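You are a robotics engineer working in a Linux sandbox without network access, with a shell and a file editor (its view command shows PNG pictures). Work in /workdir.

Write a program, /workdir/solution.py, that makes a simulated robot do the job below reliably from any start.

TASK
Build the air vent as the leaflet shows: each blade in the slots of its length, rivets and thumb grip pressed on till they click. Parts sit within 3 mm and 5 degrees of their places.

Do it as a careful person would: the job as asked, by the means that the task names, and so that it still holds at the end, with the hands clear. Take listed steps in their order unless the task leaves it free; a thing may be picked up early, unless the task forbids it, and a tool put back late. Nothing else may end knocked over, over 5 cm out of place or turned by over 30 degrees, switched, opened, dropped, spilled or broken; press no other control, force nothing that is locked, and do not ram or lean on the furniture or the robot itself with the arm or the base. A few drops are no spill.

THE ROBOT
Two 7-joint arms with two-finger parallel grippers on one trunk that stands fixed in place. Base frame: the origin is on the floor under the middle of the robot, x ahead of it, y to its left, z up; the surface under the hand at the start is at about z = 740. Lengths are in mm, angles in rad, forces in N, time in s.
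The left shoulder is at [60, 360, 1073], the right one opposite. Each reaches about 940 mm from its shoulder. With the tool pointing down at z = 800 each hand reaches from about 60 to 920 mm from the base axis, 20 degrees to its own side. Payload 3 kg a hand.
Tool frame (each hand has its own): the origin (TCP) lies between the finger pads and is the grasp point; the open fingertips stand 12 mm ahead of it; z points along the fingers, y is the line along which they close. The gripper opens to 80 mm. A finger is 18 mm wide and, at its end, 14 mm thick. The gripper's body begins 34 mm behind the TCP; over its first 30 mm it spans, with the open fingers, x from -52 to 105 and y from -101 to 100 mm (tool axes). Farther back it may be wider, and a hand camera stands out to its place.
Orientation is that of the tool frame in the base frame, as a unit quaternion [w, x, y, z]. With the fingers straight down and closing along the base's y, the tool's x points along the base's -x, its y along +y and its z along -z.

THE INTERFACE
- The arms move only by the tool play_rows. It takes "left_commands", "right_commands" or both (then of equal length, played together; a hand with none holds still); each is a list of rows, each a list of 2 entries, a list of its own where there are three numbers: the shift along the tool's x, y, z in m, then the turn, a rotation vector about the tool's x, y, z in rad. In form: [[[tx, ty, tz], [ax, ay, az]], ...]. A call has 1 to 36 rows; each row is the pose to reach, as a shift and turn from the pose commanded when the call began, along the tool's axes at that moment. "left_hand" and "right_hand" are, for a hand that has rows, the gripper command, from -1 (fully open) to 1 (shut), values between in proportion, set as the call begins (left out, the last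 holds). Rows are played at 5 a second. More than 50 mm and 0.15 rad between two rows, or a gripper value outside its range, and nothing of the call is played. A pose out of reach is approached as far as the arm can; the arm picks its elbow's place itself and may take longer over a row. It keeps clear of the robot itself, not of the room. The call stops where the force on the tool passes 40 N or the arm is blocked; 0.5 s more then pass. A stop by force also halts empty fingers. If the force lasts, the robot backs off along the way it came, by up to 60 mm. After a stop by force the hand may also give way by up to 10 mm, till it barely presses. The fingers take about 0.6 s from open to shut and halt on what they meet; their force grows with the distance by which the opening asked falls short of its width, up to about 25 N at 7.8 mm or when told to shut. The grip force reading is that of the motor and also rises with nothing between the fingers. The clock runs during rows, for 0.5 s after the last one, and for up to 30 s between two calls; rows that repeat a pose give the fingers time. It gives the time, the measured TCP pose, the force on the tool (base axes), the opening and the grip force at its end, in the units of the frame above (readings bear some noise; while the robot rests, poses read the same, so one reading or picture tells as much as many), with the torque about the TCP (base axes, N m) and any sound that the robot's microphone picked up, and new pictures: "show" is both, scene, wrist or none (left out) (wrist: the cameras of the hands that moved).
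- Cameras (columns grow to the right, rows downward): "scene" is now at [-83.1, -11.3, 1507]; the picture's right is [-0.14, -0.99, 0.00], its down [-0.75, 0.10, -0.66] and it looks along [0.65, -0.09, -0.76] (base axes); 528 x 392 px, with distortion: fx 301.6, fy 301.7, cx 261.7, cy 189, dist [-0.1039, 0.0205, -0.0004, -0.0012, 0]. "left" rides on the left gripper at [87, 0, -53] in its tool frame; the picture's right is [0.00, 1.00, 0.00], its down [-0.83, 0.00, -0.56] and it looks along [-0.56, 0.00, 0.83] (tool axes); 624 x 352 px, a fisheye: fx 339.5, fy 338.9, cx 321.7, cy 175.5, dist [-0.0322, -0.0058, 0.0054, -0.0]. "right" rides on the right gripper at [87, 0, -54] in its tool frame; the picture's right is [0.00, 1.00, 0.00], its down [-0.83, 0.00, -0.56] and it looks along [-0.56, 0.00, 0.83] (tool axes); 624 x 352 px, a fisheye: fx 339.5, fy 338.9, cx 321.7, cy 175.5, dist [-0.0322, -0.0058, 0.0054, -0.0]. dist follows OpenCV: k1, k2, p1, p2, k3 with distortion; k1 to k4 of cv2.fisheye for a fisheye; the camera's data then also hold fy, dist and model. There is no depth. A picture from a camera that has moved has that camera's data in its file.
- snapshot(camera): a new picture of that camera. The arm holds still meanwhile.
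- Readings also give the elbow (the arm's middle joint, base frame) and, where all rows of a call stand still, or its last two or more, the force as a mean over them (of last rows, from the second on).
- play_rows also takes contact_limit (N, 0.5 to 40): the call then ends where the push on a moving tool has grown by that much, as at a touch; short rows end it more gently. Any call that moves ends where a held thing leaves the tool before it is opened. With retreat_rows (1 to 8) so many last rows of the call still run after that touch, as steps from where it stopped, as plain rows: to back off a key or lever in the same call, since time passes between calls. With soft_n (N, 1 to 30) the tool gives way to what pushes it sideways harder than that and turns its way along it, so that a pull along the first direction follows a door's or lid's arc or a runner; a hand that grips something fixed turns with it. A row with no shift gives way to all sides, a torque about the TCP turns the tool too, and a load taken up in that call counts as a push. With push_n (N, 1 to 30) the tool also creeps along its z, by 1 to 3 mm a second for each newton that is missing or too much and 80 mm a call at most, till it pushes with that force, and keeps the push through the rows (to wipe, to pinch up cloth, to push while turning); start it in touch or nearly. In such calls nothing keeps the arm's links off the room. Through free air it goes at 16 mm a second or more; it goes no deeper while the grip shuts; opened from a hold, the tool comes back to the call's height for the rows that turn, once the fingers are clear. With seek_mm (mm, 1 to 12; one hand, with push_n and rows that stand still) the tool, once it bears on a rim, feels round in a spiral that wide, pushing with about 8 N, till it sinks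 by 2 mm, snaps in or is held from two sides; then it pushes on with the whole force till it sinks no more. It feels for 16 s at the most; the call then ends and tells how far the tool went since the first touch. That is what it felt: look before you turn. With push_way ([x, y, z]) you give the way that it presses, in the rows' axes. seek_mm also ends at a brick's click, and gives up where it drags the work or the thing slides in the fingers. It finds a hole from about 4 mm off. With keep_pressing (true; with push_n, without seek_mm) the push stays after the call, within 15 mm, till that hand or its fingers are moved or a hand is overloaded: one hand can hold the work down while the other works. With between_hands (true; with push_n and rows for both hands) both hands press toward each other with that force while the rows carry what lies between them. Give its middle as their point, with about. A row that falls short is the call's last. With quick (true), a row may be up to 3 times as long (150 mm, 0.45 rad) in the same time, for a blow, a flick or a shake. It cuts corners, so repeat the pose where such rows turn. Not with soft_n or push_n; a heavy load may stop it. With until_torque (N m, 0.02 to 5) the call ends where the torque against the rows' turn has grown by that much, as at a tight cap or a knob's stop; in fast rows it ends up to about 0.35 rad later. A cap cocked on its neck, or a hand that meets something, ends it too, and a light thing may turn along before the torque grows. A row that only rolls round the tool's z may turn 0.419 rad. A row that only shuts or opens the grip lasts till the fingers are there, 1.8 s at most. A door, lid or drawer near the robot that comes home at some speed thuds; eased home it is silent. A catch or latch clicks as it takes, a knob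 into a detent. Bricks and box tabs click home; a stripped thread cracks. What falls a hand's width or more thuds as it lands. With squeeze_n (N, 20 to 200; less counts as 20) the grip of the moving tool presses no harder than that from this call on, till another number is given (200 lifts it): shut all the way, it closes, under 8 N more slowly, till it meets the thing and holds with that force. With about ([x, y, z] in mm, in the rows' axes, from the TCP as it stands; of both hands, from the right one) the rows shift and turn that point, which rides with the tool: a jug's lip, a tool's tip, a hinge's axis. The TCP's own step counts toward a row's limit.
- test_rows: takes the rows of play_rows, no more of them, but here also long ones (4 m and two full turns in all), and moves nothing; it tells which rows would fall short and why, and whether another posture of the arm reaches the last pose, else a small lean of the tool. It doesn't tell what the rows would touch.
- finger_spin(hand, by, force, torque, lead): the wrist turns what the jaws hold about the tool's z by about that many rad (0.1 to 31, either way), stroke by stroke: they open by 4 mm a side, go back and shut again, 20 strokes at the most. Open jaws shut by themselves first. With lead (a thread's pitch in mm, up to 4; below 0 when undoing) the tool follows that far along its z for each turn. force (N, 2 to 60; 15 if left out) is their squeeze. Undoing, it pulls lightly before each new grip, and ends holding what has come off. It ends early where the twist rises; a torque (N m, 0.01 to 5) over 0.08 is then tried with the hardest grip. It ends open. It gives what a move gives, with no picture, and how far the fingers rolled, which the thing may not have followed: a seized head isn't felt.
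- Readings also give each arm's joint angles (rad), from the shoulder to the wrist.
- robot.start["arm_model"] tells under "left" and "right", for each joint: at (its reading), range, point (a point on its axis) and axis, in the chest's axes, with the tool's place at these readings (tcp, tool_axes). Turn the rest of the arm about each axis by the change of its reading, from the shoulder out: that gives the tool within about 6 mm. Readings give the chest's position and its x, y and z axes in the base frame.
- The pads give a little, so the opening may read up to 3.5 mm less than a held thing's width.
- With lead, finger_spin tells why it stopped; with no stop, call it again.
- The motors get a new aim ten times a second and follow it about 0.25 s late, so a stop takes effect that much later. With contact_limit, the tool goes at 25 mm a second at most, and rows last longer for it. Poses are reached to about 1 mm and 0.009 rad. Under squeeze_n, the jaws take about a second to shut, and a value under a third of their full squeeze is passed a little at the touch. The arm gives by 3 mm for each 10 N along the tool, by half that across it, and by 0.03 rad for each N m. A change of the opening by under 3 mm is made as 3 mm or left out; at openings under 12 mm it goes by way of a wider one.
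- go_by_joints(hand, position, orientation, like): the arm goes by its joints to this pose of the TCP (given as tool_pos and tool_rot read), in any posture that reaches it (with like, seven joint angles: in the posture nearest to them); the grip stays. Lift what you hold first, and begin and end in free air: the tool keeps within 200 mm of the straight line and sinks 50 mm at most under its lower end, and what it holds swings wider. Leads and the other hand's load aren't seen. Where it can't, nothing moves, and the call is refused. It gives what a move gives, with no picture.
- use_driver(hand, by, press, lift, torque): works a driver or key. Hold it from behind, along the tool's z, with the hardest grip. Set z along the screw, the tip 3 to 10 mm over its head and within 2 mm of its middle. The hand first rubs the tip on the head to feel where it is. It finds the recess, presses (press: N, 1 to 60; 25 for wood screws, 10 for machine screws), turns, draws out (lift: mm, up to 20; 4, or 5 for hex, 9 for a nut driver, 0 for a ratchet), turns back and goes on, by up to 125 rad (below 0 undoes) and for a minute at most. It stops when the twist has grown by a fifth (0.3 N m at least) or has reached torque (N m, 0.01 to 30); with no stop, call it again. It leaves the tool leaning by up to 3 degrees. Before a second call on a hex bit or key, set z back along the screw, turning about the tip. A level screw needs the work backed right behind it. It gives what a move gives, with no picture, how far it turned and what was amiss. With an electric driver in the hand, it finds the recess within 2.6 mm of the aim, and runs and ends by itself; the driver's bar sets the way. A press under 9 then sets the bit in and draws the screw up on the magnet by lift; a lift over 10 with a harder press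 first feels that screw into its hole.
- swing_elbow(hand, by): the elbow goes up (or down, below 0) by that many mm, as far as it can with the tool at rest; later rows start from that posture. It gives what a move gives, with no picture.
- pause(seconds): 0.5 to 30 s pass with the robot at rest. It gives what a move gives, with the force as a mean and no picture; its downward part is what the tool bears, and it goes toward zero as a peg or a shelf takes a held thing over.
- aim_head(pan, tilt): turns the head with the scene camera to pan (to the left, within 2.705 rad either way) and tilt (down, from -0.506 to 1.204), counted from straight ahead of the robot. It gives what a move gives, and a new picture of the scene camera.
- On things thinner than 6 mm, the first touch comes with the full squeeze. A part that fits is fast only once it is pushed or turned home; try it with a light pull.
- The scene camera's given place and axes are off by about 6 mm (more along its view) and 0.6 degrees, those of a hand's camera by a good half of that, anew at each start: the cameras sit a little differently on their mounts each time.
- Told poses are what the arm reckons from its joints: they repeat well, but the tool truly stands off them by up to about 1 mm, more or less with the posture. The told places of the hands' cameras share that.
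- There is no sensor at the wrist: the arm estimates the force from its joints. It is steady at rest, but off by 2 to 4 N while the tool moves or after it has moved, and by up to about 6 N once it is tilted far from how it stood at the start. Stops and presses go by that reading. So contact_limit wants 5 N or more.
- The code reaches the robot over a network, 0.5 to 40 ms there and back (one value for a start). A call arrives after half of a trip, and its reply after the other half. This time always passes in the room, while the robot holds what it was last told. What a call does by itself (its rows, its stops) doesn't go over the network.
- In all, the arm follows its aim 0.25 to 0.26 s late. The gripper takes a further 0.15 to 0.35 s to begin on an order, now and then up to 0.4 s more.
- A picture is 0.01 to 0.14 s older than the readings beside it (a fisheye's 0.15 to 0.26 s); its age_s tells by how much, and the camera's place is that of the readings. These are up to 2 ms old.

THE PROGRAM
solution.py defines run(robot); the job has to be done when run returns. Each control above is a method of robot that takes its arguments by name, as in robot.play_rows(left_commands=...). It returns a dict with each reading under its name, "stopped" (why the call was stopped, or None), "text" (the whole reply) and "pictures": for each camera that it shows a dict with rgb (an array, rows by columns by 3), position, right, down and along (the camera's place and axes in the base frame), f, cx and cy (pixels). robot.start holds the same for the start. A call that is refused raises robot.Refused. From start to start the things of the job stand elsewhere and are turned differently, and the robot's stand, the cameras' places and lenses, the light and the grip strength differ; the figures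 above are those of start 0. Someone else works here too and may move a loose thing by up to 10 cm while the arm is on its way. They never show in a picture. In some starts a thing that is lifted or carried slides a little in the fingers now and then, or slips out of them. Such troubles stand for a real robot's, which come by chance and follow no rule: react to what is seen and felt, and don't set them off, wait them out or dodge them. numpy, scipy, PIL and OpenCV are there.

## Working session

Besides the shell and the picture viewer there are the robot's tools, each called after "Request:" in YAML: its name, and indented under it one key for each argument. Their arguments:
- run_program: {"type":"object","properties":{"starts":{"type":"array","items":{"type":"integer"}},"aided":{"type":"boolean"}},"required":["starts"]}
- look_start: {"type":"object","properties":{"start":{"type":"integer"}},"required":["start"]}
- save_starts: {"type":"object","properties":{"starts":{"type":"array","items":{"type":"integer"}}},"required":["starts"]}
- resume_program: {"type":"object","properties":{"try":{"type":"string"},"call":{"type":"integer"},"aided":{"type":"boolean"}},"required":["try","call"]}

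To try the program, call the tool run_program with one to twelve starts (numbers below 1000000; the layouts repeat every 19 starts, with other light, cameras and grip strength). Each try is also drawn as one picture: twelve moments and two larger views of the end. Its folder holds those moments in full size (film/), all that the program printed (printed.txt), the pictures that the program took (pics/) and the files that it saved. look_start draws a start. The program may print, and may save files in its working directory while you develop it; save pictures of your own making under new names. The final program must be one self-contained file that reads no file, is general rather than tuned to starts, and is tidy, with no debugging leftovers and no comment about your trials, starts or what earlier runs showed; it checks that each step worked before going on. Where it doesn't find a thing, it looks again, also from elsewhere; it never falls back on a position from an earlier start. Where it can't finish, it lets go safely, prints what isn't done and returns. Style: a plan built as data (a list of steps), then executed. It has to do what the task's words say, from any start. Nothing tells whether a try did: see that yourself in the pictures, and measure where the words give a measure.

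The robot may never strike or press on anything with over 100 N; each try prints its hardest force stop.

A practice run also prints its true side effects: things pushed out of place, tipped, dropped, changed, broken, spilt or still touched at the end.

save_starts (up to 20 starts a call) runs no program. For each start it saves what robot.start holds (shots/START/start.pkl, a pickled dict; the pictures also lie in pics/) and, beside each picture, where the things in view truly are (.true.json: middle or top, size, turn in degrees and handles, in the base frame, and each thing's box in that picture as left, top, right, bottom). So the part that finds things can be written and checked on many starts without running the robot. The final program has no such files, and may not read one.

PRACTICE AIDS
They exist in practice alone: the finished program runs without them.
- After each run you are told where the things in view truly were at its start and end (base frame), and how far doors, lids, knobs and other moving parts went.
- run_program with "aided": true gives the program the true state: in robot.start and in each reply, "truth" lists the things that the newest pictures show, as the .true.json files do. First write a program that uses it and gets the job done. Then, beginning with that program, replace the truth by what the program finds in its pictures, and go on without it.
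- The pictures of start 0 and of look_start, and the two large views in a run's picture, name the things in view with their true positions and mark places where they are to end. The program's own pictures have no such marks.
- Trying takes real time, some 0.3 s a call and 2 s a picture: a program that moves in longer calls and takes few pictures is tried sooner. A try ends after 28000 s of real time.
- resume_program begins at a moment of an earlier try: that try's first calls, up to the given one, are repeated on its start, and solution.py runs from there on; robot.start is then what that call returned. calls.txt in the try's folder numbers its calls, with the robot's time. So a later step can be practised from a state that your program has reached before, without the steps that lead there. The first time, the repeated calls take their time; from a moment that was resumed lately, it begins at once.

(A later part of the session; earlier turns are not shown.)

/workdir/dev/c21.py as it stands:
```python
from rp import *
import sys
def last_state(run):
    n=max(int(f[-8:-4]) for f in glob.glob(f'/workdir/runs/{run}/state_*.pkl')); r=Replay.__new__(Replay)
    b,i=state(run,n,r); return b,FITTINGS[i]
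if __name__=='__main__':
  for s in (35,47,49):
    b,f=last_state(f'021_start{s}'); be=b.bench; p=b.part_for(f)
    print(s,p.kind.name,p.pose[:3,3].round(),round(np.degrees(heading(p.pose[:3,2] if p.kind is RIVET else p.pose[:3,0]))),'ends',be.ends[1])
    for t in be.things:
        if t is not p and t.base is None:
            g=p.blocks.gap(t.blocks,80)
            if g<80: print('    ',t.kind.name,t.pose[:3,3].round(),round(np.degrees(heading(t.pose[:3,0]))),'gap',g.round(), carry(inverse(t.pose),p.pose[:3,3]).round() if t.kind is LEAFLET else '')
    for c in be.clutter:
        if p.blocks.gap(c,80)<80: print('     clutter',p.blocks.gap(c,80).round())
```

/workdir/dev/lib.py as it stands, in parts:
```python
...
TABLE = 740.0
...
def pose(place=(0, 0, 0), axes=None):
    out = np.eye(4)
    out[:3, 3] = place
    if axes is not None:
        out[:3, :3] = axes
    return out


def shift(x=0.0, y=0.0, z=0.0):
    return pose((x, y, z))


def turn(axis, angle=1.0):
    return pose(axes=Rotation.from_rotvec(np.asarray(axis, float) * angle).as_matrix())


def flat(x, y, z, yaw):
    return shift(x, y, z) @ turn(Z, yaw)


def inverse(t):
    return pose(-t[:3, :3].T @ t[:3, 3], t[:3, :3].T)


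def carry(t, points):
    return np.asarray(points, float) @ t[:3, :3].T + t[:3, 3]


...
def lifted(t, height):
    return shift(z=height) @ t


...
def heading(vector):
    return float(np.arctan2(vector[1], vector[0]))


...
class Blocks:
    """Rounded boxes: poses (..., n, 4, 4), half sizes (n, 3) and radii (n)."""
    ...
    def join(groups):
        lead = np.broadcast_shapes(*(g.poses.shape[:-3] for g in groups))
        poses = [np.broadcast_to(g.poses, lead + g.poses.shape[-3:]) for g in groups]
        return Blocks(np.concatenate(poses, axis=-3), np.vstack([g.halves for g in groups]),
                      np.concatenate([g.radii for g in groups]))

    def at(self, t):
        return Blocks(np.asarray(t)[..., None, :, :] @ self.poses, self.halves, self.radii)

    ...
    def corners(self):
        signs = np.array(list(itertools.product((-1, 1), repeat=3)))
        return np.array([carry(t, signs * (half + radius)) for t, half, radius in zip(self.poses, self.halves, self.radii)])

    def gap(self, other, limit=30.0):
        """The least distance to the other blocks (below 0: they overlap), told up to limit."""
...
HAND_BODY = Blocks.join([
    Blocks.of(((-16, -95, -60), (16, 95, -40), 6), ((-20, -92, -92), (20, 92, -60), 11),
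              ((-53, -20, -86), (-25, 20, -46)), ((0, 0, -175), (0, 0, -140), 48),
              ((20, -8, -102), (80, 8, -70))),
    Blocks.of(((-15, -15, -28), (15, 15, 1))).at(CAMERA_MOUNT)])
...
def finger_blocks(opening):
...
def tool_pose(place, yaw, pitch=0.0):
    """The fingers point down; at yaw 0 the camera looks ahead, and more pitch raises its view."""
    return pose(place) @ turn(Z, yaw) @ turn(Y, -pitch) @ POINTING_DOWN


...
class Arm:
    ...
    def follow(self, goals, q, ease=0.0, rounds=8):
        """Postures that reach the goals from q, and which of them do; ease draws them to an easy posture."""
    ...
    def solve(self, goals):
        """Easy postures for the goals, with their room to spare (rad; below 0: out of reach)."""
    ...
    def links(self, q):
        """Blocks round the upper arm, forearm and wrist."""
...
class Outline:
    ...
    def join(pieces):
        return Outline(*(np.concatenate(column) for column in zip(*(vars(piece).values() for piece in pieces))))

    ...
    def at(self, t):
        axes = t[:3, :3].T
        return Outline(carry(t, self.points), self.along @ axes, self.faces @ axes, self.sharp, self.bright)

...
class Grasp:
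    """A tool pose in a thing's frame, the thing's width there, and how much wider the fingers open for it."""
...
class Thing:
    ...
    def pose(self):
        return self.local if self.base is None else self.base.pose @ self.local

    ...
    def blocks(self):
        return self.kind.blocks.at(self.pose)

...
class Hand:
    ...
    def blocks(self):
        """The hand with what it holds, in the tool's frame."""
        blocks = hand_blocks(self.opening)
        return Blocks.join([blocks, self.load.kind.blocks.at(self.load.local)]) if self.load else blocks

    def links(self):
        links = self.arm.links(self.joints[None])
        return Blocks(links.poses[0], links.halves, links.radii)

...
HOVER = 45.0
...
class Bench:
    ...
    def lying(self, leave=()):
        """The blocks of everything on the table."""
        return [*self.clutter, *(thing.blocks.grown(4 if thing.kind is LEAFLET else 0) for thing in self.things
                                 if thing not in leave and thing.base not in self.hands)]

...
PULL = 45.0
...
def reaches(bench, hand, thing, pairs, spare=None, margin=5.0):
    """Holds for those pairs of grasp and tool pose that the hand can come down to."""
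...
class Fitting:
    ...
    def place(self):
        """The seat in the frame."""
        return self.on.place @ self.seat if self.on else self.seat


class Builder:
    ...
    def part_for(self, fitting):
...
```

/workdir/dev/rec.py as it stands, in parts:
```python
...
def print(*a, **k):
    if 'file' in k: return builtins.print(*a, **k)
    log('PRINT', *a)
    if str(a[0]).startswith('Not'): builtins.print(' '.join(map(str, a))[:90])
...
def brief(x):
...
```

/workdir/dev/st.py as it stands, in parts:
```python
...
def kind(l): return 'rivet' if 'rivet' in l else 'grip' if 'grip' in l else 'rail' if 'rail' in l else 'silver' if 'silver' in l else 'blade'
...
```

```bash
cd /workdir && cat > dev/c25.py <<'E'
from c21 import *
import collections
def why(be,hand,thing,pairs,margin=5):
    obstacles=be.obstacles([thing]); out=[]
    for g,t in pairs:
        if not(t[2,2]<-0.6 and abs(t[2,1])<0.45): continue
        fg=finger_blocks(g.width+g.spare).at(t).gap(obstacles,5)
        low,room=hand.arm.solve(t[None]); high,reached=hand.arm.follow(lifted(t[None],HOVER),low)
        bg=[HAND_BODY.at(lifted(t,up)).gap(obstacles) for up in (0,HOVER)]
        lg=[hand.arm.links(j).gap(obstacles)[0] for j in (low,high)]
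        out.append((g.width,round(float(np.arccos(np.clip(-t[2,2],-1,1))),2),round(np.degrees(heading(t[:3,2]))),round(np.degrees(heading(-t[:3,0]))),'finger',round(float(fg),1),'room',room.round(2)[0],hand.arm.room(high).round(2)[0],reached[0],'body',np.round(bg),'links',np.round(lg),low[0].round(2)))
    return out
if __name__=='__main__':
  s=int(sys.argv[1])
  b,f=last_state(f'021_start{s}'); be=b.bench; p=b.part_for(f)
  print(p.kind.name,p.pose.round(2), be.ends)
  for t in be.things:
    if t.base is None: print(t.kind.name,brief(t.pose) if 0 else t.pose[:3,3].round(),round(np.degrees(heading(t.pose[:3,0]))))
  seen=set()
  for o in why(be,be.hands[1],p,[(g,p.pose@tw@g.tool) for g in p.kind.grasps for tw in p.kind.twins]):
    if o[5]>-1.5 and o[:4] not in seen: print(*o); seen.add(o[:4])
E
cd dev; python3 c25.py 47; python3 c25.py 35
```

```text
thumb grip [[  -0.7     0.     -0.72  917.78]
 [  -0.72   -0.      0.7  -228.57]
 [   0.      1.      0.    746.5 ]
 [   0.      0.      0.      1.  ]] (array([  296., -1039.]), array([1065.,  570.]))
frame [568. -12. 754.] 152
leaflet [818.  80. 746.] -5
leaflet [ 808. -898.  748.] 0
blade rack [599. 250. 740.] 70
rivet stand [ 734. -324.  740.] 0
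thumb grip [ 918. -229.  746.] -134
26 0.0 91 136 finger 3.0 room -1.0 0.1 False body [30. 30.] links [30. 30.] [ 0.11  1.36  0.1   0.65 -0.11  1.13 -2.19]
26 0.2 -44 136 finger 3.0 room -1.0 0.15 False body [15. 19.] links [30. 30.] [ 0.16  1.35  0.03  0.7  -0.22  0.99 -2.09]
26 0.2 136 136 finger 3.0 room -1.0 0.05 False body [30. 30.] links [30. 30.] [ 0.06  1.37  0.16  0.6  -0.03  1.29 -2.26]
26 0.42 -44 136 finger 3.1 room -1.0 0.2 False body [-3.  5.] links [23. 30.] [ 0.22  1.35 -0.05  0.75 -0.38  0.84 -1.92]
26 0.42 136 136 finger 3.1 room -1.0 0.01 False body [17. 30.] links [30. 30.] [ 0.    1.39  0.23  0.56  0.04  1.46 -2.29]
26 0.62 -44 136 finger 3.5 room -1.0 0.28 False body [-15.  -5.] links [14. 18.] [ 0.32  1.35 -0.26  0.82 -0.42  0.73 -1.75]
26 0.62 136 136 finger 3.5 room -1.0 -0.01 False body [-4. 24.] links [30. 30.] [-0.06  1.42  0.31  0.54  0.07  1.6  -2.3 ]
26 0.8 -44 136 finger 3.4 room -1.0 -0.1 True body [-24. -12.] links [3. 7.] [ 0.49  1.43 -0.59  0.83 -0.28  0.64 -1.65]
26 0.8 136 136 finger 3.4 room -1.0 -0.03 False body [-23.  11.] links [30. 30.] [-0.12  1.45  0.39  0.52  0.08  1.71 -2.28]
26 0.0 1 -44 finger 3.0 room -1.0 0.1 False body [1. 9.] links [30. 30.] [ 0.12  1.36  0.09  0.65 -0.1   1.13  0.95]
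26 0.2 136 -44 finger 3.0 room -1.0 0.05 False body [11. 17.] links [30. 30.] [ 0.06  1.37  0.15  0.6  -0.02  1.29  0.88]
26 0.2 -44 -44 finger 3.0 room -1.0 0.15 False body [-7.  2.] links [30. 30.] [ 0.17  1.35  0.02  0.7  -0.2   0.98  1.05]
26 0.42 136 -44 finger 3.1 room -1.0 0.01 False body [24. 27.] links [30. 30.] [0.   1.39 0.23 0.56 0.04 1.46 0.85]
26 0.42 -44 -44 finger 3.1 room -1.0 0.2 False body [-3. -6.] links [22. 30.] [ 0.23  1.35 -0.07  0.75 -0.35  0.84  1.21]
26 0.62 136 -44 finger 3.5 room -1.0 -0.01 False body [24. 24.] links [30. 30.] [-0.06  1.42  0.3   0.54  0.07  1.6   0.85]
26 0.62 -44 -44 finger 3.5 room -1.0 0.28 False body [-15. -11.] links [13. 18.] [ 0.33  1.35 -0.27  0.82 -0.4   0.72  1.38]
26 0.8 136 -44 finger 3.4 room -1.0 -0.03 False body [11. 11.] links [30. 30.] [-0.12  1.45  0.39  0.52  0.08  1.71  0.86]
26 0.8 -44 -44 finger 3.4 room -1.0 -0.08 True body [-24. -12.] links [18.  7.] [ 0.29  1.73 -0.49  0.1  -0.29  0.96  1.37]
16 0.0 46 46 finger 3.0 room -1.0 0.1 False body [0. 0.] links [30. 30.] [ 0.11  1.36  0.09  0.65 -0.1   1.13 -0.62]
16 0.2 -134 46 finger 3.0 room -1.0 0.04 False body [ -5. -13.] links [30. 30.] [ 0.17  1.37  0.02  0.59 -0.13  1.34 -0.59]
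16 0.2 46 46 finger 3.0 room -1.0 0.16 False body [11. 10.] links [30. 30.] [ 0.06  1.36  0.16  0.71 -0.04  0.92 -0.69]
16 0.42 -134 46 finger 3.1 room -1.0 0.0 False body [ -5. -21.] links [30. 30.] [ 0.24  1.38 -0.06  0.55 -0.15  1.54 -0.58]
16 0.42 46 46 finger 3.1 room -1.0 0.26 False body [15. 20.] links [30. 30.] [ 0.    1.36  0.24  0.78  0.06  0.7  -0.83]
16 0.62 -134 46 finger 3.5 room -1.0 -0.02 False body [ -4. -21.] links [30. 30.] [ 0.31  1.39 -0.15  0.53 -0.14  1.7  -0.6 ]
16 0.62 46 46 finger 3.5 room -0.03 0.25 True body [-4. 27.] links [30. 30.] [ 0.02  1.54  0.3   0.52  0.25  0.66 -1.01]
16 0.8 -134 46 finger 3.4 room -1.0 -0.04 False body [  7. -15.] links [30. 30.] [ 0.37  1.42 -0.26  0.51 -0.1   1.82 -0.64]
16 0.8 46 46 finger 3.4 room 0.21 0.37 True body [-23.  12.] links [30. 30.] [-0.04  1.45  0.36  0.76  0.55  0.46 -1.33]
16 0.0 136 -134 finger 3.0 room -1.0 0.0 False body [0. 0.] links [30. 30.] [ 0.06  1.37  0.23  0.65 -0.25  1.14 -3.63]
16 0.2 46 -134 finger 3.0 room -1.0 0.0 False body [11. 10.] links [30. 30.] [-0.04  1.38  0.37  0.72 -0.29  0.93 -3.64]
16 0.2 -134 -134 finger 3.0 room -1.0 0.01 False body [ -5. -13.] links [30. 30.] [ 0.14  1.37  0.11  0.59 -0.22  1.35 -3.63]
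16 0.42 46 -134 finger 3.1 room -1.0 0.0 False body [20. 20.] links [30. 30.] [-0.15  1.42  0.55  0.8  -0.35  0.7  -3.65]
16 0.42 -134 -134 finger 3.1 room -1.0 -0.0 False body [ -5. -21.] links [30. 30.] [ 0.22  1.38 -0.01  0.55 -0.2   1.55 -3.63]
16 0.62 46 -134 finger 3.5 room -1.0 0.0 False body [24. 27.] links [30. 30.] [-0.13  1.64  0.82  0.52 -0.43  0.67 -3.65]
16 0.62 -134 -134 finger 3.5 room -1.0 -0.03 False body [-10. -21.] links [30. 30.] [ 0.3   1.4  -0.13  0.52 -0.15  1.7  -3.64]
16 0.8 46 -134 finger 3.4 room -1.0 0.0 False body [11. 30.] links [18. 30.] [-0.32  1.72  1.15  0.74 -0.73  0.49 -3.65]
16 0.8 -134 -134 finger 3.4 room -1.0 -0.05 False body [-23. -15.] links [30. 30.] [ 0.36  1.42 -0.23  0.5  -0.12  1.83 -3.64]
rivet [[  -1.     -0.      0.01  864.09]
 [   0.01   -0.      1.   -189.94]
 [   0.      1.      0.    746.5 ]
 [   0.      0.      0.      1.  ]] (array([ 201., -859.]), array([965., 570.]))
frame [589. -27. 754.] 79
leaflet [733.  71. 747.] -1
blade rack [510. 242. 740.] 119
rivet stand [ 626. -322.  740.] 0
thumb grip [ 348. -192.  746.] 0
rivet [ 864. -190.  746.] 179
rivet [ 778. -364.  746.] 120
5.4 0.0 -30 -91 finger 1.7 room -1.0 0.17 False body [-0. -0.] links [15. 14.] [ 0.17  1.33  0.04  0.72 -0.04  1.09  1.79]
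5.4 0.0 28 89 finger 1.7 room -1.0 0.17 False body [-0. -0.] links [17. 15.] [ 0.13  1.33  0.13  0.72 -0.14  1.1  -1.33]
5.4 0.3 -91 89 finger 1.7 room -1.0 0.14 False body [-27. -38.] links [-30. -23.] [ 0.24  1.34  0.01  0.69 -0.31  1.21 -1.19]
5.4 0.3 89 89 finger 1.7 room -1.0 -0.37 False body [0. 0.] links [30. 30.] [ 0.05  1.5   0.26  0.46  0.03  1.16 -1.5 ]
13 0.0 -30 -91 finger 1.7 room -1.0 0.16 False body [-3. -4.] links [ 1. -0.] [ 0.19  1.33  0.03  0.71 -0.04  1.1   1.8 ]
13 0.2 89 -91 finger 1.7 room -1.0 0.29 False body [-0. -0.] links [30. 30.] [0.11 1.34 0.15 0.73 0.06 1.05 1.7 ]
13 0.2 -91 -91 finger 1.7 room -1.0 0.14 False body [-30. -38.] links [-31. -24.] [ 0.28  1.34 -0.07  0.69 -0.13  1.17  1.9 ]
13 0.42 89 -91 finger 1.8 room -1.0 0.2 False body [0. 0.] links [30. 30.] [-0.02  1.39  0.37  0.71  0.05  1.03  1.6 ]
13 0.42 -91 -91 finger 1.8 room -1.0 0.12 False body [-26. -48.] links [-45. -29.] [ 0.36  1.36 -0.16  0.67 -0.22  1.26  1.98]
13 0.62 89 -91 finger 2.2 room -1.0 -0.35 False body [0. 0.] links [30. 30.] [0.03 1.64 0.34 0.25 0.28 1.25 1.5 ]
13 0.62 -91 -91 finger 2.2 room -1.0 0.08 False body [-27. -40.] links [-39. -26.] [ 0.43  1.38 -0.24  0.66 -0.3   1.35  2.04]
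13 0.8 89 -91 finger 2.1 room -1.0 0.19 False body [0. 0.] links [30. 30.] [-0.13  1.39  0.45  0.8   0.39  1.03  1.32]
13 0.8 -91 -91 finger 2.1 room -1.0 0.05 False body [-28. -46.] links [-34. -23.] [ 0.5   1.39 -0.31  0.69 -0.36  1.42  2.07]
13 0.0 28 89 finger 1.7 room -1.0 0.16 False body [-3. -4.] links [3. 1.] [ 0.15  1.34  0.13  0.71 -0.14  1.1  -1.31]
13 0.2 -91 89 finger 1.7 room -1.0 0.14 False body [-30. -38.] links [-28. -23.] [ 0.23  1.34  0.05  0.69 -0.25  1.17 -1.21]
13 0.2 89 89 finger 1.7 room -1.0 -0.45 False body [-0. -0.] links [30. 30.] [ 0.08  1.34  0.21  0.73 -0.01  1.05 -1.43]
13 0.42 -91 89 finger 1.8 room -1.0 0.13 False body [-26. -48.] links [-45. -29.] [ 0.31  1.35 -0.04  0.68 -0.35  1.27 -1.13]
13 0.42 89 89 finger 1.8 room -1.0 -0.14 False body [0. 0.] links [30. 30.] [ 0.01  1.4   0.3   0.67  0.13  1.05 -1.56]
13 0.62 -91 89 finger 2.2 room -1.0 0.11 False body [-27. -40.] links [-39. -25.] [ 0.38  1.37 -0.11  0.66 -0.44  1.36 -1.07]
13 0.62 89 89 finger 2.2 room -1.0 -0.34 False body [-6.  0.] links [30. 30.] [ 0.03  1.65  0.35  0.24  0.27  1.25 -1.64]
13 0.8 -91 89 finger 2.1 room -1.0 0.14 False body [-28. -46.] links [-34. -22.] [ 0.44  1.38 -0.17  0.69 -0.51  1.44 -1.02]
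13 0.8 89 89 finger 2.1 room -1.0 -0.37 False body [-24.   0.] links [30. 30.] [-0.14  1.4   0.47  0.8   0.37  1.03 -1.81]
24 0.52 -1 -1 finger -0.7 room 0.57 0.67 True body [ -1. -23.] links [ 2. 21.] [ 0.21  1.16 -0.03  1.24 -0.35  0.24  0.54]
24 0.26 -1 -1 finger 0.3 room 0.43 0.51 True body [  4. -12.] links [2. 4.] [ 0.14  1.24  0.12  0.98 -0.26  0.68  0.35]
24 0.0 -1 -1 finger 1.7 room -1.0 0.17 False body [4. 3.] links [9. 7.] [ 0.15  1.33  0.12  0.72 -0.13  1.1   0.25]
24 0.26 179 -1 finger 0.3 room -1.0 0.06 False body [8. 3.] links [16. 17.] [ 0.15  1.36  0.12  0.61 -0.07  1.43  0.22]
24 0.52 179 -1 finger -0.7 room -1.0 -0.01 False body [-36. -36.] links [24. 24.] [ 0.14  1.39  0.11  0.54 -0.03  1.71  0.21]
24 0.59 -1 -1 finger -1.1 room 0.57 0.68 True body [ -5. -27.] links [ 5. 26.] [ 0.26  1.16 -0.11  1.29 -0.32  0.14  0.57]
24 0.32 -1 -1 finger 0.2 room 0.53 0.61 True body [  4. -17.] links [ 2. 10.] [ 0.14  1.2   0.1   1.08 -0.29  0.56  0.4 ]
24 0.06 -1 -1 finger 2.0 room -1.0 -0.05 False body [ 4. -1.] links [9. 2.] [ 0.17  1.28  0.06  0.83 -0.08  0.97  0.25]
24 0.2 179 -1 finger 1.7 room -1.0 0.08 False body [4. 3.] links [15. 15.] [ 0.15  1.35  0.12  0.63 -0.08  1.35  0.22]
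24 0.46 179 -1 finger 1.0 room -1.0 0.0 False body [-25. -25.] links [21. 24.] [ 0.14  1.38  0.11  0.55 -0.04  1.65  0.21]
24 0.72 179 -1 finger 0.5 room -1.0 -0.05 False body [-65. -65.] links [30. 30.] [ 0.13  1.4   0.12  0.5  -0.01  1.89  0.21]
24 0.72 -1 -1 finger 0.5 room 0.51 0.54 True body [-18. -28.] links [ 9. 30.] [ 0.42  1.21 -0.3   1.34  0.03 -0.06  0.4 ]
24 0.46 -1 -1 finger 1.0 room 0.56 0.67 True body [  2. -21.] links [ 2. 18.] [ 0.17  1.17  0.03  1.19 -0.34  0.34  0.49]
24 0.2 -1 -1 finger 1.7 room 0.29 0.39 True body [ 4. -7.] links [2. 2.] [ 0.14  1.3   0.13  0.84 -0.22  0.81  0.32]
24 0.06 179 -1 finger 2.0 room -1.0 0.14 False body [4. 3.] links [11. 10.] [ 0.15  1.34  0.12  0.69 -0.11  1.18  0.24]
24 0.32 179 -1 finger 0.2 room -1.0 0.04 False body [-5. -5.] links [18. 19.] [ 0.15  1.37  0.11  0.59 -0.06  1.5   0.21]
24 0.59 179 -1 finger -1.1 room -1.0 -0.02 False body [-48. -48.] links [26. 27.] [ 0.14  1.39  0.11  0.53 -0.02  1.77  0.21]
24 0.37 -1 -1 finger -0.8 room 0.55 0.65 True body [  3. -20.] links [ 2. 14.] [ 0.15  1.18  0.08  1.14 -0.3   0.48  0.43]
24 0.1 -1 -1 finger 1.4 room 0.04 0.21 True body [ 4. -5.] links [2. 2.] [ 0.16  1.42  0.13  0.59 -0.18  1.04  0.27]
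24 0.16 179 -1 finger 2.1 room -1.0 0.1 False body [4. 3.] links [13. 13.] [ 0.15  1.35  0.12  0.65 -0.09  1.3   0.23]
24 0.42 179 -1 finger 1.8 room -1.0 0.01 False body [-16. -16.] links [20. 22.] [ 0.15  1.38  0.11  0.56 -0.04  1.61  0.21]
24 0.68 179 -1 finger 1.9 room -1.0 -0.04 False body [-58. -58.] links [29. 30.] [ 0.13  1.4   0.12  0.51 -0.01  1.86  0.21]
24 0.68 -1 -1 finger 1.9 room 0.54 0.6 True body [-12. -27.] links [12. 28.] [ 0.37  1.19 -0.25  1.32 -0.13  0.    0.5 ]
24 0.42 -1 -1 finger 1.8 room 0.55 0.65 True body [  4. -18.] links [ 2. 14.] [ 0.16  1.18  0.06  1.15 -0.33  0.42  0.45]
24 0.16 -1 -1 finger 2.1 room 0.13 0.26 True body [ 4. -3.] links [2. 2.] [ 0.15  1.38  0.13  0.68 -0.2   0.94  0.29]
24 0.1 179 -1 finger 1.4 room -1.0 0.12 False body [4. 3.] links [13. 11.] [ 0.15  1.35  0.12  0.67 -0.1   1.23  0.23]
24 0.37 179 -1 finger -0.8 room -1.0 0.02 False body [-14. -14.] links [20. 21.] [ 0.15  1.38  0.11  0.57 -0.05  1.55  0.21]
24 0.17 -1 -1 finger -0.2 room 0.3 0.39 True body [  4. -10.] links [2. 2.] [ 0.14  1.29  0.14  0.85 -0.21  0.85  0.31]
24 0.36 179 -1 finger 1.7 room -1.0 0.03 False body [-4. -4.] links [18. 19.] [ 0.15  1.37  0.12  0.58 -0.06  1.54  0.21]
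24 0.62 179 -1 finger 2.2 room -1.0 -0.03 False body [-47. -47.] links [26. 27.] [ 0.14  1.39  0.12  0.52 -0.02  1.8   0.21]
24 0.88 179 -1 finger 2.0 room -1.0 -0.05 False body [-82. -82.] links [30. 30.] [ 0.12  1.41  0.13  0.5  -0.    2.02  0.22]
24 0.88 -1 -1 finger 2.0 room 0.33 0.35 True body [-33. -28.] links [-3. 30.] [ 0.48  1.29 -0.29  1.28  0.54 -0.24 -0.05]
24 0.62 -1 -1 finger 2.2 room 0.55 0.67 True body [ -6. -24.] links [ 5. 24.] [ 0.28  1.17 -0.14  1.27 -0.3   0.1   0.57]
24 0.36 -1 -1 finger 1.7 room 0.52 0.59 True body [  4. -13.] links [2. 8.] [ 0.14  1.21  0.09  1.07 -0.3   0.53  0.41]
24 0.17 179 -1 finger -0.2 room -1.0 0.09 False body [4. 3.] links [15. 14.] [ 0.15  1.35  0.11  0.64 -0.09  1.31  0.22]
24 0.01 179 -1 finger 0.4 room -1.0 0.25 False body [4. 2.] links [8. 8.] [ 0.15  1.33  0.12  0.72 -0.13  1.11  0.25]
24 0.28 179 -1 finger 0.7 room -1.0 0.06 False body [8. 3.] links [16. 17.] [ 0.15  1.36  0.12  0.61 -0.07  1.44  0.22]
24 0.54 179 -1 finger 1.5 room -1.0 -0.01 False body [-32. -32.] links [23. 24.] [ 0.14  1.39  0.12  0.54 -0.03  1.73  0.21]
24 0.8 179 -1 finger 2.1 room -1.0 -0.05 False body [-71. -71.] links [30. 30.] [ 0.13  1.4   0.13  0.5  -0.01  1.95  0.22]
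24 0.8 -1 -1 finger 2.1 room 0.43 0.46 True body [-24. -26.] links [ 6. 30.] [ 0.47  1.25 -0.33  1.31  0.26 -0.14  0.23]
24 0.54 -1 -1 finger 1.5 room 0.55 0.66 True body [  3. -19.] links [ 2. 18.] [ 0.21  1.18 -0.03  1.21 -0.36  0.24  0.54]
24 0.28 -1 -1 finger 0.7 room 0.38 0.47 True body [ 4. -7.] links [2. 2.] [ 0.14  1.27  0.12  0.93 -0.25  0.68  0.35]
24 0.01 -1 -1 finger 0.4 room -1.0 0.16 False body [4. 3.] links [10.  8.] [ 0.15  1.34  0.11  0.71 -0.13  1.08  0.25]
24 0.52 -1 179 finger -0.7 room 0.56 0.67 True body [ -1. -23.] links [ 2. 21.] [ 0.13  1.17  0.07  1.22 -0.55  0.27 -2.49]
24 0.26 -1 179 finger 0.3 room 0.42 0.5 True body [  4. -12.] links [2. 4.] [ 0.11  1.25  0.17  0.97 -0.32  0.69 -2.76]
24 0.0 107 179 finger 1.7 room -1.0 0.17 False body [-12. -12.] links [9. 7.] [ 0.14  1.34  0.14  0.72 -0.15  1.1  -2.88]
24 0.26 179 179 finger 0.3 room -1.0 0.06 False body [-28. -28.] links [17. 17.] [ 0.14  1.36  0.12  0.61 -0.08  1.43 -2.92]
24 0.52 179 179 finger -0.7 room -1.0 -0.01 False body [-36. -36.] links [23. 24.] [ 0.14  1.39  0.12  0.54 -0.03  1.71 -2.93]
24 0.72 -1 179 finger 0.5 room 0.53 0.56 True body [ -6. -28.] links [ 9. 30.] [ 0.35  1.19 -0.27  1.31 -0.43 -0.05 -2.35]
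24 0.46 -1 179 finger 1.0 room 0.55 0.66 True body [  2. -21.] links [ 2. 17.] [ 0.11  1.18  0.11  1.18 -0.48  0.36 -2.58]
24 0.2 -1 179 finger 1.7 room 0.29 0.38 True body [ 4. -7.] links [2. 2.] [ 0.12  1.31  0.17  0.84 -0.27  0.82 -2.81]
24 0.06 179 179 finger 2.0 room -1.0 0.14 False body [-18. -18.] links [11. 10.] [ 0.14  1.34  0.13  0.69 -0.13  1.18 -2.9 ]
24 0.32 179 179 finger 0.2 room -1.0 0.04 False body [-32. -32.] links [18. 19.] [ 0.14  1.37  0.12  0.59 -0.07  1.5  -2.93]
24 0.59 179 179 finger -1.1 room -1.0 -0.02 False body [-48. -48.] links [26. 26.] [ 0.14  1.39  0.12  0.53 -0.03  1.77 -2.94]
24 0.59 -1 179 finger -1.1 room 0.57 0.68 True body [ -4. -27.] links [ 5. 26.] [ 0.17  1.16 -0.    1.26 -0.6   0.17 -2.39]
24 0.32 -1 179 finger 0.2 room 0.52 0.6 True body [  4. -17.] links [ 2. 10.] [ 0.1   1.21  0.16  1.08 -0.37  0.57 -2.71]
24 0.06 -1 179 finger 2.0 room -1.0 0.01 False body [-5. -5.] links [9. 2.] [ 0.17  1.29  0.06  0.82 -0.09  0.98 -2.89]
24 0.2 179 179 finger 1.7 room -1.0 0.08 False body [-23. -23.] links [15. 15.] [ 0.14  1.35  0.13  0.63 -0.1   1.35 -2.92]
24 0.46 179 179 finger 1.0 room -1.0 0.0 False body [-32. -32.] links [21. 24.] [ 0.14  1.38  0.12  0.55 -0.04  1.65 -2.93]
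24 0.72 179 179 finger 0.5 room -1.0 -0.05 False body [-65. -65.] links [30. 30.] [ 0.13  1.4   0.12  0.5  -0.01  1.89 -2.93]
24 0.68 -1 179 finger 1.9 room 0.55 0.64 True body [ -4. -27.] links [12. 28.] [ 0.27  1.18 -0.16  1.27 -0.58  0.04 -2.3 ]
24 0.42 -1 179 finger 1.8 room 0.54 0.64 True body [  4. -18.] links [ 2. 14.] [ 0.11  1.19  0.13  1.14 -0.44  0.43 -2.63]
24 0.16 -1 179 finger 2.1 room 0.12 0.26 True body [-2. -3.] links [2. 2.] [ 0.14  1.39  0.16  0.67 -0.23  0.94 -2.85]
24 0.1 179 179 finger 1.4 room -1.0 0.12 False body [-23. -23.] links [13. 12.] [ 0.14  1.35  0.13  0.67 -0.12  1.23 -2.91]
24 0.37 179 179 finger -0.8 room -1.0 0.02 False body [-35. -35.] links [20. 21.] [ 0.14  1.38  0.12  0.57 -0.06  1.55 -2.93]
24 0.37 -1 179 finger -0.8 room 0.54 0.65 True body [  3. -20.] links [ 2. 14.] [ 0.1   1.18  0.15  1.14 -0.41  0.49 -2.67]
24 0.1 -1 179 finger 1.4 room 0.03 0.2 True body [ 0. -5.] links [2. 2.] [ 0.15  1.43  0.16  0.58 -0.2   1.04 -2.87]
24 0.16 179 179 finger 2.1 room -1.0 0.1 False body [-19. -19.] links [13. 13.] [ 0.14  1.35  0.13  0.65 -0.11  1.3  -2.91]
24 0.42 179 179 finger 1.8 room -1.0 0.01 False body [-30. -30.] links [20. 22.] [ 0.14  1.38  0.12  0.56 -0.05  1.61 -2.93]
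24 0.68 179 179 finger 1.9 room -1.0 -0.04 False body [-58. -58.] links [29. 29.] [ 0.13  1.4   0.12  0.51 -0.01  1.86 -2.93]
24 0.88 -1 179 finger 2.0 room 0.33 0.34 True body [ -5. -28.] links [ 8. 30.] [ 0.5   1.29 -0.38  1.33  0.24 -0.25 -2.84]
24 0.62 -1 179 finger 2.2 room 0.55 0.67 True body [ -1. -24.] links [ 5. 24.] [ 0.18  1.17 -0.03  1.24 -0.62  0.15 -2.36]
24 0.36 -1 179 finger 1.7 room 0.51 0.59 True body [  4. -13.] links [2. 8.] [ 0.1   1.22  0.15  1.06 -0.39  0.54 -2.69]
24 0.17 179 179 finger -0.2 room -1.0 0.09 False body [-28. -28.] links [15. 14.] [ 0.14  1.35  0.13  0.64 -0.1   1.31 -2.91]
24 0.17 -1 179 finger -0.2 room 0.3 0.39 True body [  4. -10.] links [2. 2.] [ 0.12  1.3   0.17  0.85 -0.26  0.85 -2.82]
24 0.36 179 179 finger 1.7 room -1.0 0.03 False body [-26. -26.] links [18. 19.] [ 0.14  1.37  0.12  0.58 -0.06  1.54 -2.93]
24 0.62 179 179 finger 2.2 room -1.0 -0.03 False body [-47. -47.] links [26. 27.] [ 0.14  1.39  0.12  0.52 -0.02  1.8  -2.93]
24 0.88 179 179 finger 2.0 room -1.0 -0.05 False body [-82. -82.] links [30. 30.] [ 0.12  1.41  0.14  0.5  -0.    2.02 -2.92]
24 0.8 -1 179 finger 2.1 room 0.43 0.45 True body [ -3. -26.] links [ 6. 30.] [ 0.45  1.24 -0.37  1.32 -0.12 -0.14 -2.54]
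24 0.54 -1 179 finger 1.5 room 0.55 0.65 True body [  3. -19.] links [ 2. 18.] [ 0.13  1.18  0.06  1.19 -0.55  0.27 -2.49]
24 0.28 -1 179 finger 0.7 room 0.38 0.46 True body [ 4. -7.] links [2. 2.] [ 0.11  1.27  0.16  0.93 -0.32  0.69 -2.77]
24 0.01 -1 179 finger 0.4 room -1.0 0.16 False body [-17. -17.] links [10.  8.] [ 0.14  1.34  0.13  0.71 -0.15  1.08 -2.89]
24 0.01 179 179 finger 0.4 room -1.0 0.23 False body [-7. -7.] links [9. 8.] [ 0.14  1.33  0.14  0.72 -0.15  1.11 -2.88]
24 0.28 179 179 finger 0.7 room -1.0 0.06 False body [-22. -22.] links [16. 17.] [ 0.14  1.36  0.13  0.61 -0.08  1.44 -2.92]
24 0.54 179 179 finger 1.5 room -1.0 -0.01 False body [-32. -32.] links [23. 24.] [ 0.14  1.39  0.12  0.54 -0.03  1.73 -2.93]
24 0.8 179 179 finger 2.1 room -1.0 -0.05 False body [-71. -71.] links [30. 30.] [ 0.13  1.4   0.13  0.5  -0.01  1.95 -2.93]
24 0.79 179 -1 finger 2.0 room -1.0 -0.05 False body [-71. -71.] links [30. 30.] [ 0.13  1.4   0.12  0.5  -0.01  1.94  0.21]
24 0.79 -1 -1 finger 2.0 room 0.45 0.47 True body [-23. -27.] links [ 8. 30.] [ 0.47  1.24 -0.33  1.32  0.23 -0.13  0.25]
```

```bash
cd /workdir && cat > dev/c26.py <<'E'
from c21 import *
import time
def hooks2(thing, side, ways):
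    tips=finger_blocks(0)
    tools=np.array([tool_pose((0,off,0),yaw,tilt)@turn(X,roll) for yaw,tilt,roll,off in ways])
    tools=np.array([lifted(t,2-tips.at(t).corners()[...,2].min()) for t in tools])
    steps=np.array([side@shift(x) for x in np.arange(thing.kind.size+36,0,-2)])
    grid=steps@tools[:,None]
    touching=tips.at(grid).gap(thing.blocks,4)<3.5
    first=touching.argmax(axis=1)
    return [(ways[k],grid[k,first[k]-1]) for k in np.nonzero(first)[0]]
s=int(sys.argv[1])
b,f=last_state(f'021_start{s}'); be=b.bench; thing=p=b.part_for(f); hand=be.hands[1]
print(hand.arm.low,hand.arm.high)
others=Blocks.join(be.lying([thing])); place=thing.pose
ways=list(itertools.product(np.arange(12)*np.pi/6,(0,-.3,.3,-.5,.5,-.65,.65,-.8,.8),(0,-.25,.25),(0,)))
for yaw in np.radians(np.arange(-90,91,30) if s!=49 else np.arange(0,360,30)):
    t0=time.time()
    side=flat(*place[:2,3],TABLE,yaw); stages=np.array([pose(-share*PULL*side[:3,0]) for share in (0.1,0.4,0.7,1)])
    g=thing.blocks.at(stages).gap(others,100)
    H=hooks2(thing,side,ways); pairs=[(Grasp(np.eye(4),0,0,0),t) for w,t in H]; W={id(gr):w for (gr,_),(w,_) in zip(pairs,H)}
    ok=reaches(be,hand,thing,pairs)
    ok2=reaches(be,hand,thing,[(h.grasp,stages[-1]@h.tool) for h in ok])
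    print(round(np.degrees(yaw)),g.round(),len(H),len(ok),len(ok2),round(time.time()-t0,1),[(round(np.degrees(W[id(h.grasp)][0])),*W[id(h.grasp)][1:3],round(float(h.cost),1)) for h in sorted(ok2,key=lambda h:h.cost)[:5]])
E
cd dev; for s in 47 35 49; do python3 c26.py $s; done
```

```text
[-2.86 -1.73 -2.86  0.1  -2.86 -0.58 -3.65] [2.86 1.73 2.86 3.04 2.86 3.12 2.08]
-90 [64. 50. 37. 24.] 322 25 3 0.5 [(330, -0.65, -0.25, 1.5), (330, -0.5, -0.25, 2.0), (150, 0.5, 0.25, 2.3)]
-60 [65. 54. 43. 32.] 324 5 0 0.4 []
-30 [67. 61. 55. 49.] 324 0 0 0.4 []
0 [69. 70. 71. 72.] 322 0 0 0.4 []
30 [71. 79. 86. 76.] 322 0 0 0.4 []
60 [72. 85. 93. 82.] 322 0 0 0.4 []
90 [ 73.  86. 100. 100.] 322 0 0 0.4 []
[-2.86 -1.73 -2.86  0.1  -2.86 -0.58 -3.65] [2.86 1.73 2.86 3.04 2.86 3.12 2.08]
-90 [33. 19.  6. -8.] 324 31 3 0.6 [(180, 0.3, 0.25, 1.6), (180, 0.5, 0.25, 1.6), (330, -0.8, 0.25, 2.1)]
-60 [33. 22. 10. -1.] 324 8 0 0.5 []
-30 [35. 29. 22. 16.] 324 1 0 0.5 []
0 [37. 38. 38. 38.] 324 0 0 0.5 []
30 [40. 47. 54. 61.] 324 0 0 0.5 []
60 [41. 53. 65. 77.] 324 0 0 0.4 []
90 [42. 55. 69. 82.] 324 1 1 0.4 [(0, 0.5, 0.25, 1.6)]
[-2.86 -1.73 -2.86  0.1  -2.86 -0.58 -3.65] [2.86 1.73 2.86 3.04 2.86 3.12 2.08]
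0 [ 0.  2. 16. 29.] 324 0 0 0.5 []
30 [ 2.  9. 17. 30.] 324 0 0 0.4 []
60 [ 2. 14. 25. 37.] 324 0 0 0.3 []
90 [ 3. 16. 30. 43.] 324 0 0 0.3 []
120 [ 2. 14. 25. 37.] 324 24 5 0.3 [(240, -0.3, -0.25, 0.8), (240, 0, -0.25, 0.8), (240, 0.3, -0.25, 0.8), (60, 0, 0.25, 0.9), (60, 0.3, 0.25, 1.0)]
150 [ 0.  7. 14. 21.] 324 141 14 0.4 [(300, -0.3, 0, 0.1), (300, 0, 0, 0.1), (300, 0.3, 0, 0.1), (120, -0.3, 0, 0.1), (120, 0, 0, 0.1)]
180 [-2. -2. -2. -2.] 324 165 0 0.5 []
210 [ -4. -11. -13. -13.] 324 168 0 0.4 []
240 [ -5. -13. -13. -12.] 324 166 0 0.4 []
270 [-4. -9. -9. -4.] 324 166 0 0.5 []
300 [-4. -7. -0.  6.] 324 161 8 0.5 [(60, 0, 0, 0.1), (240, 0, 0, 0.1), (60, -0.3, 0.25, 0.8), (60, 0, -0.25, 0.8), (60, 0, 0.25, 0.9)]
330 [-2. -0. 11. 23.] 324 121 8 0.6 [(30, -0.3, -0.25, 0.8), (30, 0, -0.25, 0.8), (210, 0, 0.25, 0.9), (30, -0.5, -0.25, 1.1), (150, 0, 0.25, 1.3)]
```

```bash
cd /workdir/dev && cat > c27.py <<'E'
from c25 import *
b,f=last_state(f'021_start49'); be=b.bench; p=b.part_for(f)
print(p.kind.name,p.pose.round(2), p.base)
for t in be.things:
    if t is not p and p.blocks.gap(t.blocks,60)<60: print(t.kind.name,t.pose[:3,3].round(),round(np.degrees(heading(t.pose[:3,0]))),p.blocks.gap(t.blocks,60), carry(inverse(t.pose),p.pose[:3,3]).round(1))
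for o in why(be,be.hands[1],p,[(g,p.pose@tw@g.tool) for g in p.kind.grasps for tw in p.kind.twins]):
    if o[1]<0.1: print(*o[:-1])
E
python3 c27.py; tail -30 ../runs/021_start49/log.txt | cut -c1-200; ls ../runs/021_start49 | head -20
```

```text
rivet [[   0.11    0.     -0.99  474.39]
 [  -0.99    0.     -0.11 -388.55]
 [   0.      1.      0.    746.5 ]
 [   0.      0.      0.      1.  ]] None
rivet stand [ 548. -364.  740.] 0 -1.9789712831822506 [-74.1 -24.6   6.5]
5.4 0.0 68 7 finger -15.4 room 0.47 0.43 True body [28. 30.] links [30. 30.]
5.4 0.0 125 -173 finger -15.4 room 0.48 0.43 True body [28. 30.] links [30. 30.]
13 0.0 68 7 finger -6.0 room 0.42 0.38 True body [28. 30.] links [30. 30.]
13 0.0 125 -173 finger -6.0 room 0.43 0.39 True body [28. 30.] links [30. 30.]
24 0.0 97 97 finger -9.2 room 0.45 0.4 True body [28. 30.] links [30. 30.]
24 0.06 97 97 finger -7.6 room 0.45 0.41 True body [28. 30.] links [30. 30.]
24 0.06 -83 97 finger -11.7 room 0.46 0.41 True body [28. 30.] links [30. 30.]
24 0.01 -83 97 finger -2.9 room 0.45 0.41 True body [27. 30.] links [30. 30.]
24 0.01 97 97 finger -15.6 room 0.44 0.4 True body [27. 30.] links [30. 30.]
24 0.0 -173 -83 finger -9.2 room 0.44 0.4 True body [28. 30.] links [30. 30.]
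24 0.06 -83 -83 finger -11.7 room 0.43 0.4 True body [28. 30.] links [30. 30.]
24 0.06 97 -83 finger -7.6 room 0.45 0.41 True body [28. 30.] links [30. 30.]
24 0.01 97 -83 finger -15.6 room 0.44 0.4 True body [27. 30.] links [30. 30.]
24 0.01 -83 -83 finger -2.9 room 0.44 0.4 True body [27. 30.] links [30. 30.]
24 0.0 97 97 finger -4.2 room 0.45 0.41 True body [28. 30.] links [30. 30.]
24 0.0 97 97 finger -14.2 room 0.44 0.4 True body [28. 30.] links [30. 30.]
558     >> play_rows heard: snap [[-8.2, 2.8, 24.5], [-1.0, -1.3, 0.8]]
559    press True [419.  -31.  779.3] [-1.5 -0.7 -1.8]
559   lower [-0.5  0.2  0.  -1.8 -0.3  4.2] force [-1.5 -0.7 -1.8] width 10.9
567   settle rivet@(419.0,-31.6,768.6 -92.4) rivet at the wide end of the second keeper rail 
567     spot True frame@(522.1,32.3,754.0 174.3) 0.82/485
567    misfit 0.84 [ 0.5  0.1  0.7 -1.  -0.3 -0. ] 0.79/91
567  PRINT Done: put in the rivet at the wide end of the second keeper rail.
567  locate rivet@(522.1,32.3,746.5 0.0)
574   spot False rivet@(522.1,32.3,746.5 0.0) 0.06/141 0.09/111 0.10/121
605   spot True rivet@(474.3,-388.4,746.5 -82.8) 0.35/171 0.86/142 0.34/168
605  PRINT Trouble: there is no way to pick up the rivet.
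605  recover
607  locate rivet@(474.3,-388.4,746.5 -82.8)
613   spot True rivet@(474.2,-388.4,746.5 -82.7) 0.86/140 0.86/140 0.40/171
613  PRINT Trouble: there is no way to pick up the rivet.
613  recover
615  locate rivet@(474.2,-388.4,746.5 -82.7)
621   spot True rivet@(474.3,-388.4,746.5 -82.7) 0.85/139 0.84/139 0.37/172
621  PRINT Trouble: there is no way to pick up the rivet.
621  recover
623  locate rivet@(474.3,-388.4,746.5 -82.7)
629   spot True rivet@(474.5,-388.4,746.5 -82.7) 0.85/140 0.82/140 0.38/171
629  PRINT Trouble: there is no way to pick up the rivet.
629  recover
631  locate rivet@(474.5,-388.4,746.5 -82.7)
637   spot True rivet@(474.4,-388.6,746.5 -83.5) 0.81/144 0.84/143 0.39/171
637  PRINT Trouble: there is no way to pick up the rivet.
637  PRINT Not done: put in the rivet at the narrow end of the second keeper rail; put in the thumb grip
637  recover
640  END real 1235 cpu 142 sim 1132.3
calls.pkl
calls.txt
film
film.png
log.txt
pics
printed.txt
solution.py
state_0051.pkl
state_0061.pkl
state_0083.pkl
state_0091.pkl
state_0116.pkl
state_0125.pkl
state_0147.pkl
state_0155.pkl
state_0178.pkl
state_0186.pkl
state_0208.pkl
state_0217.pkl
```

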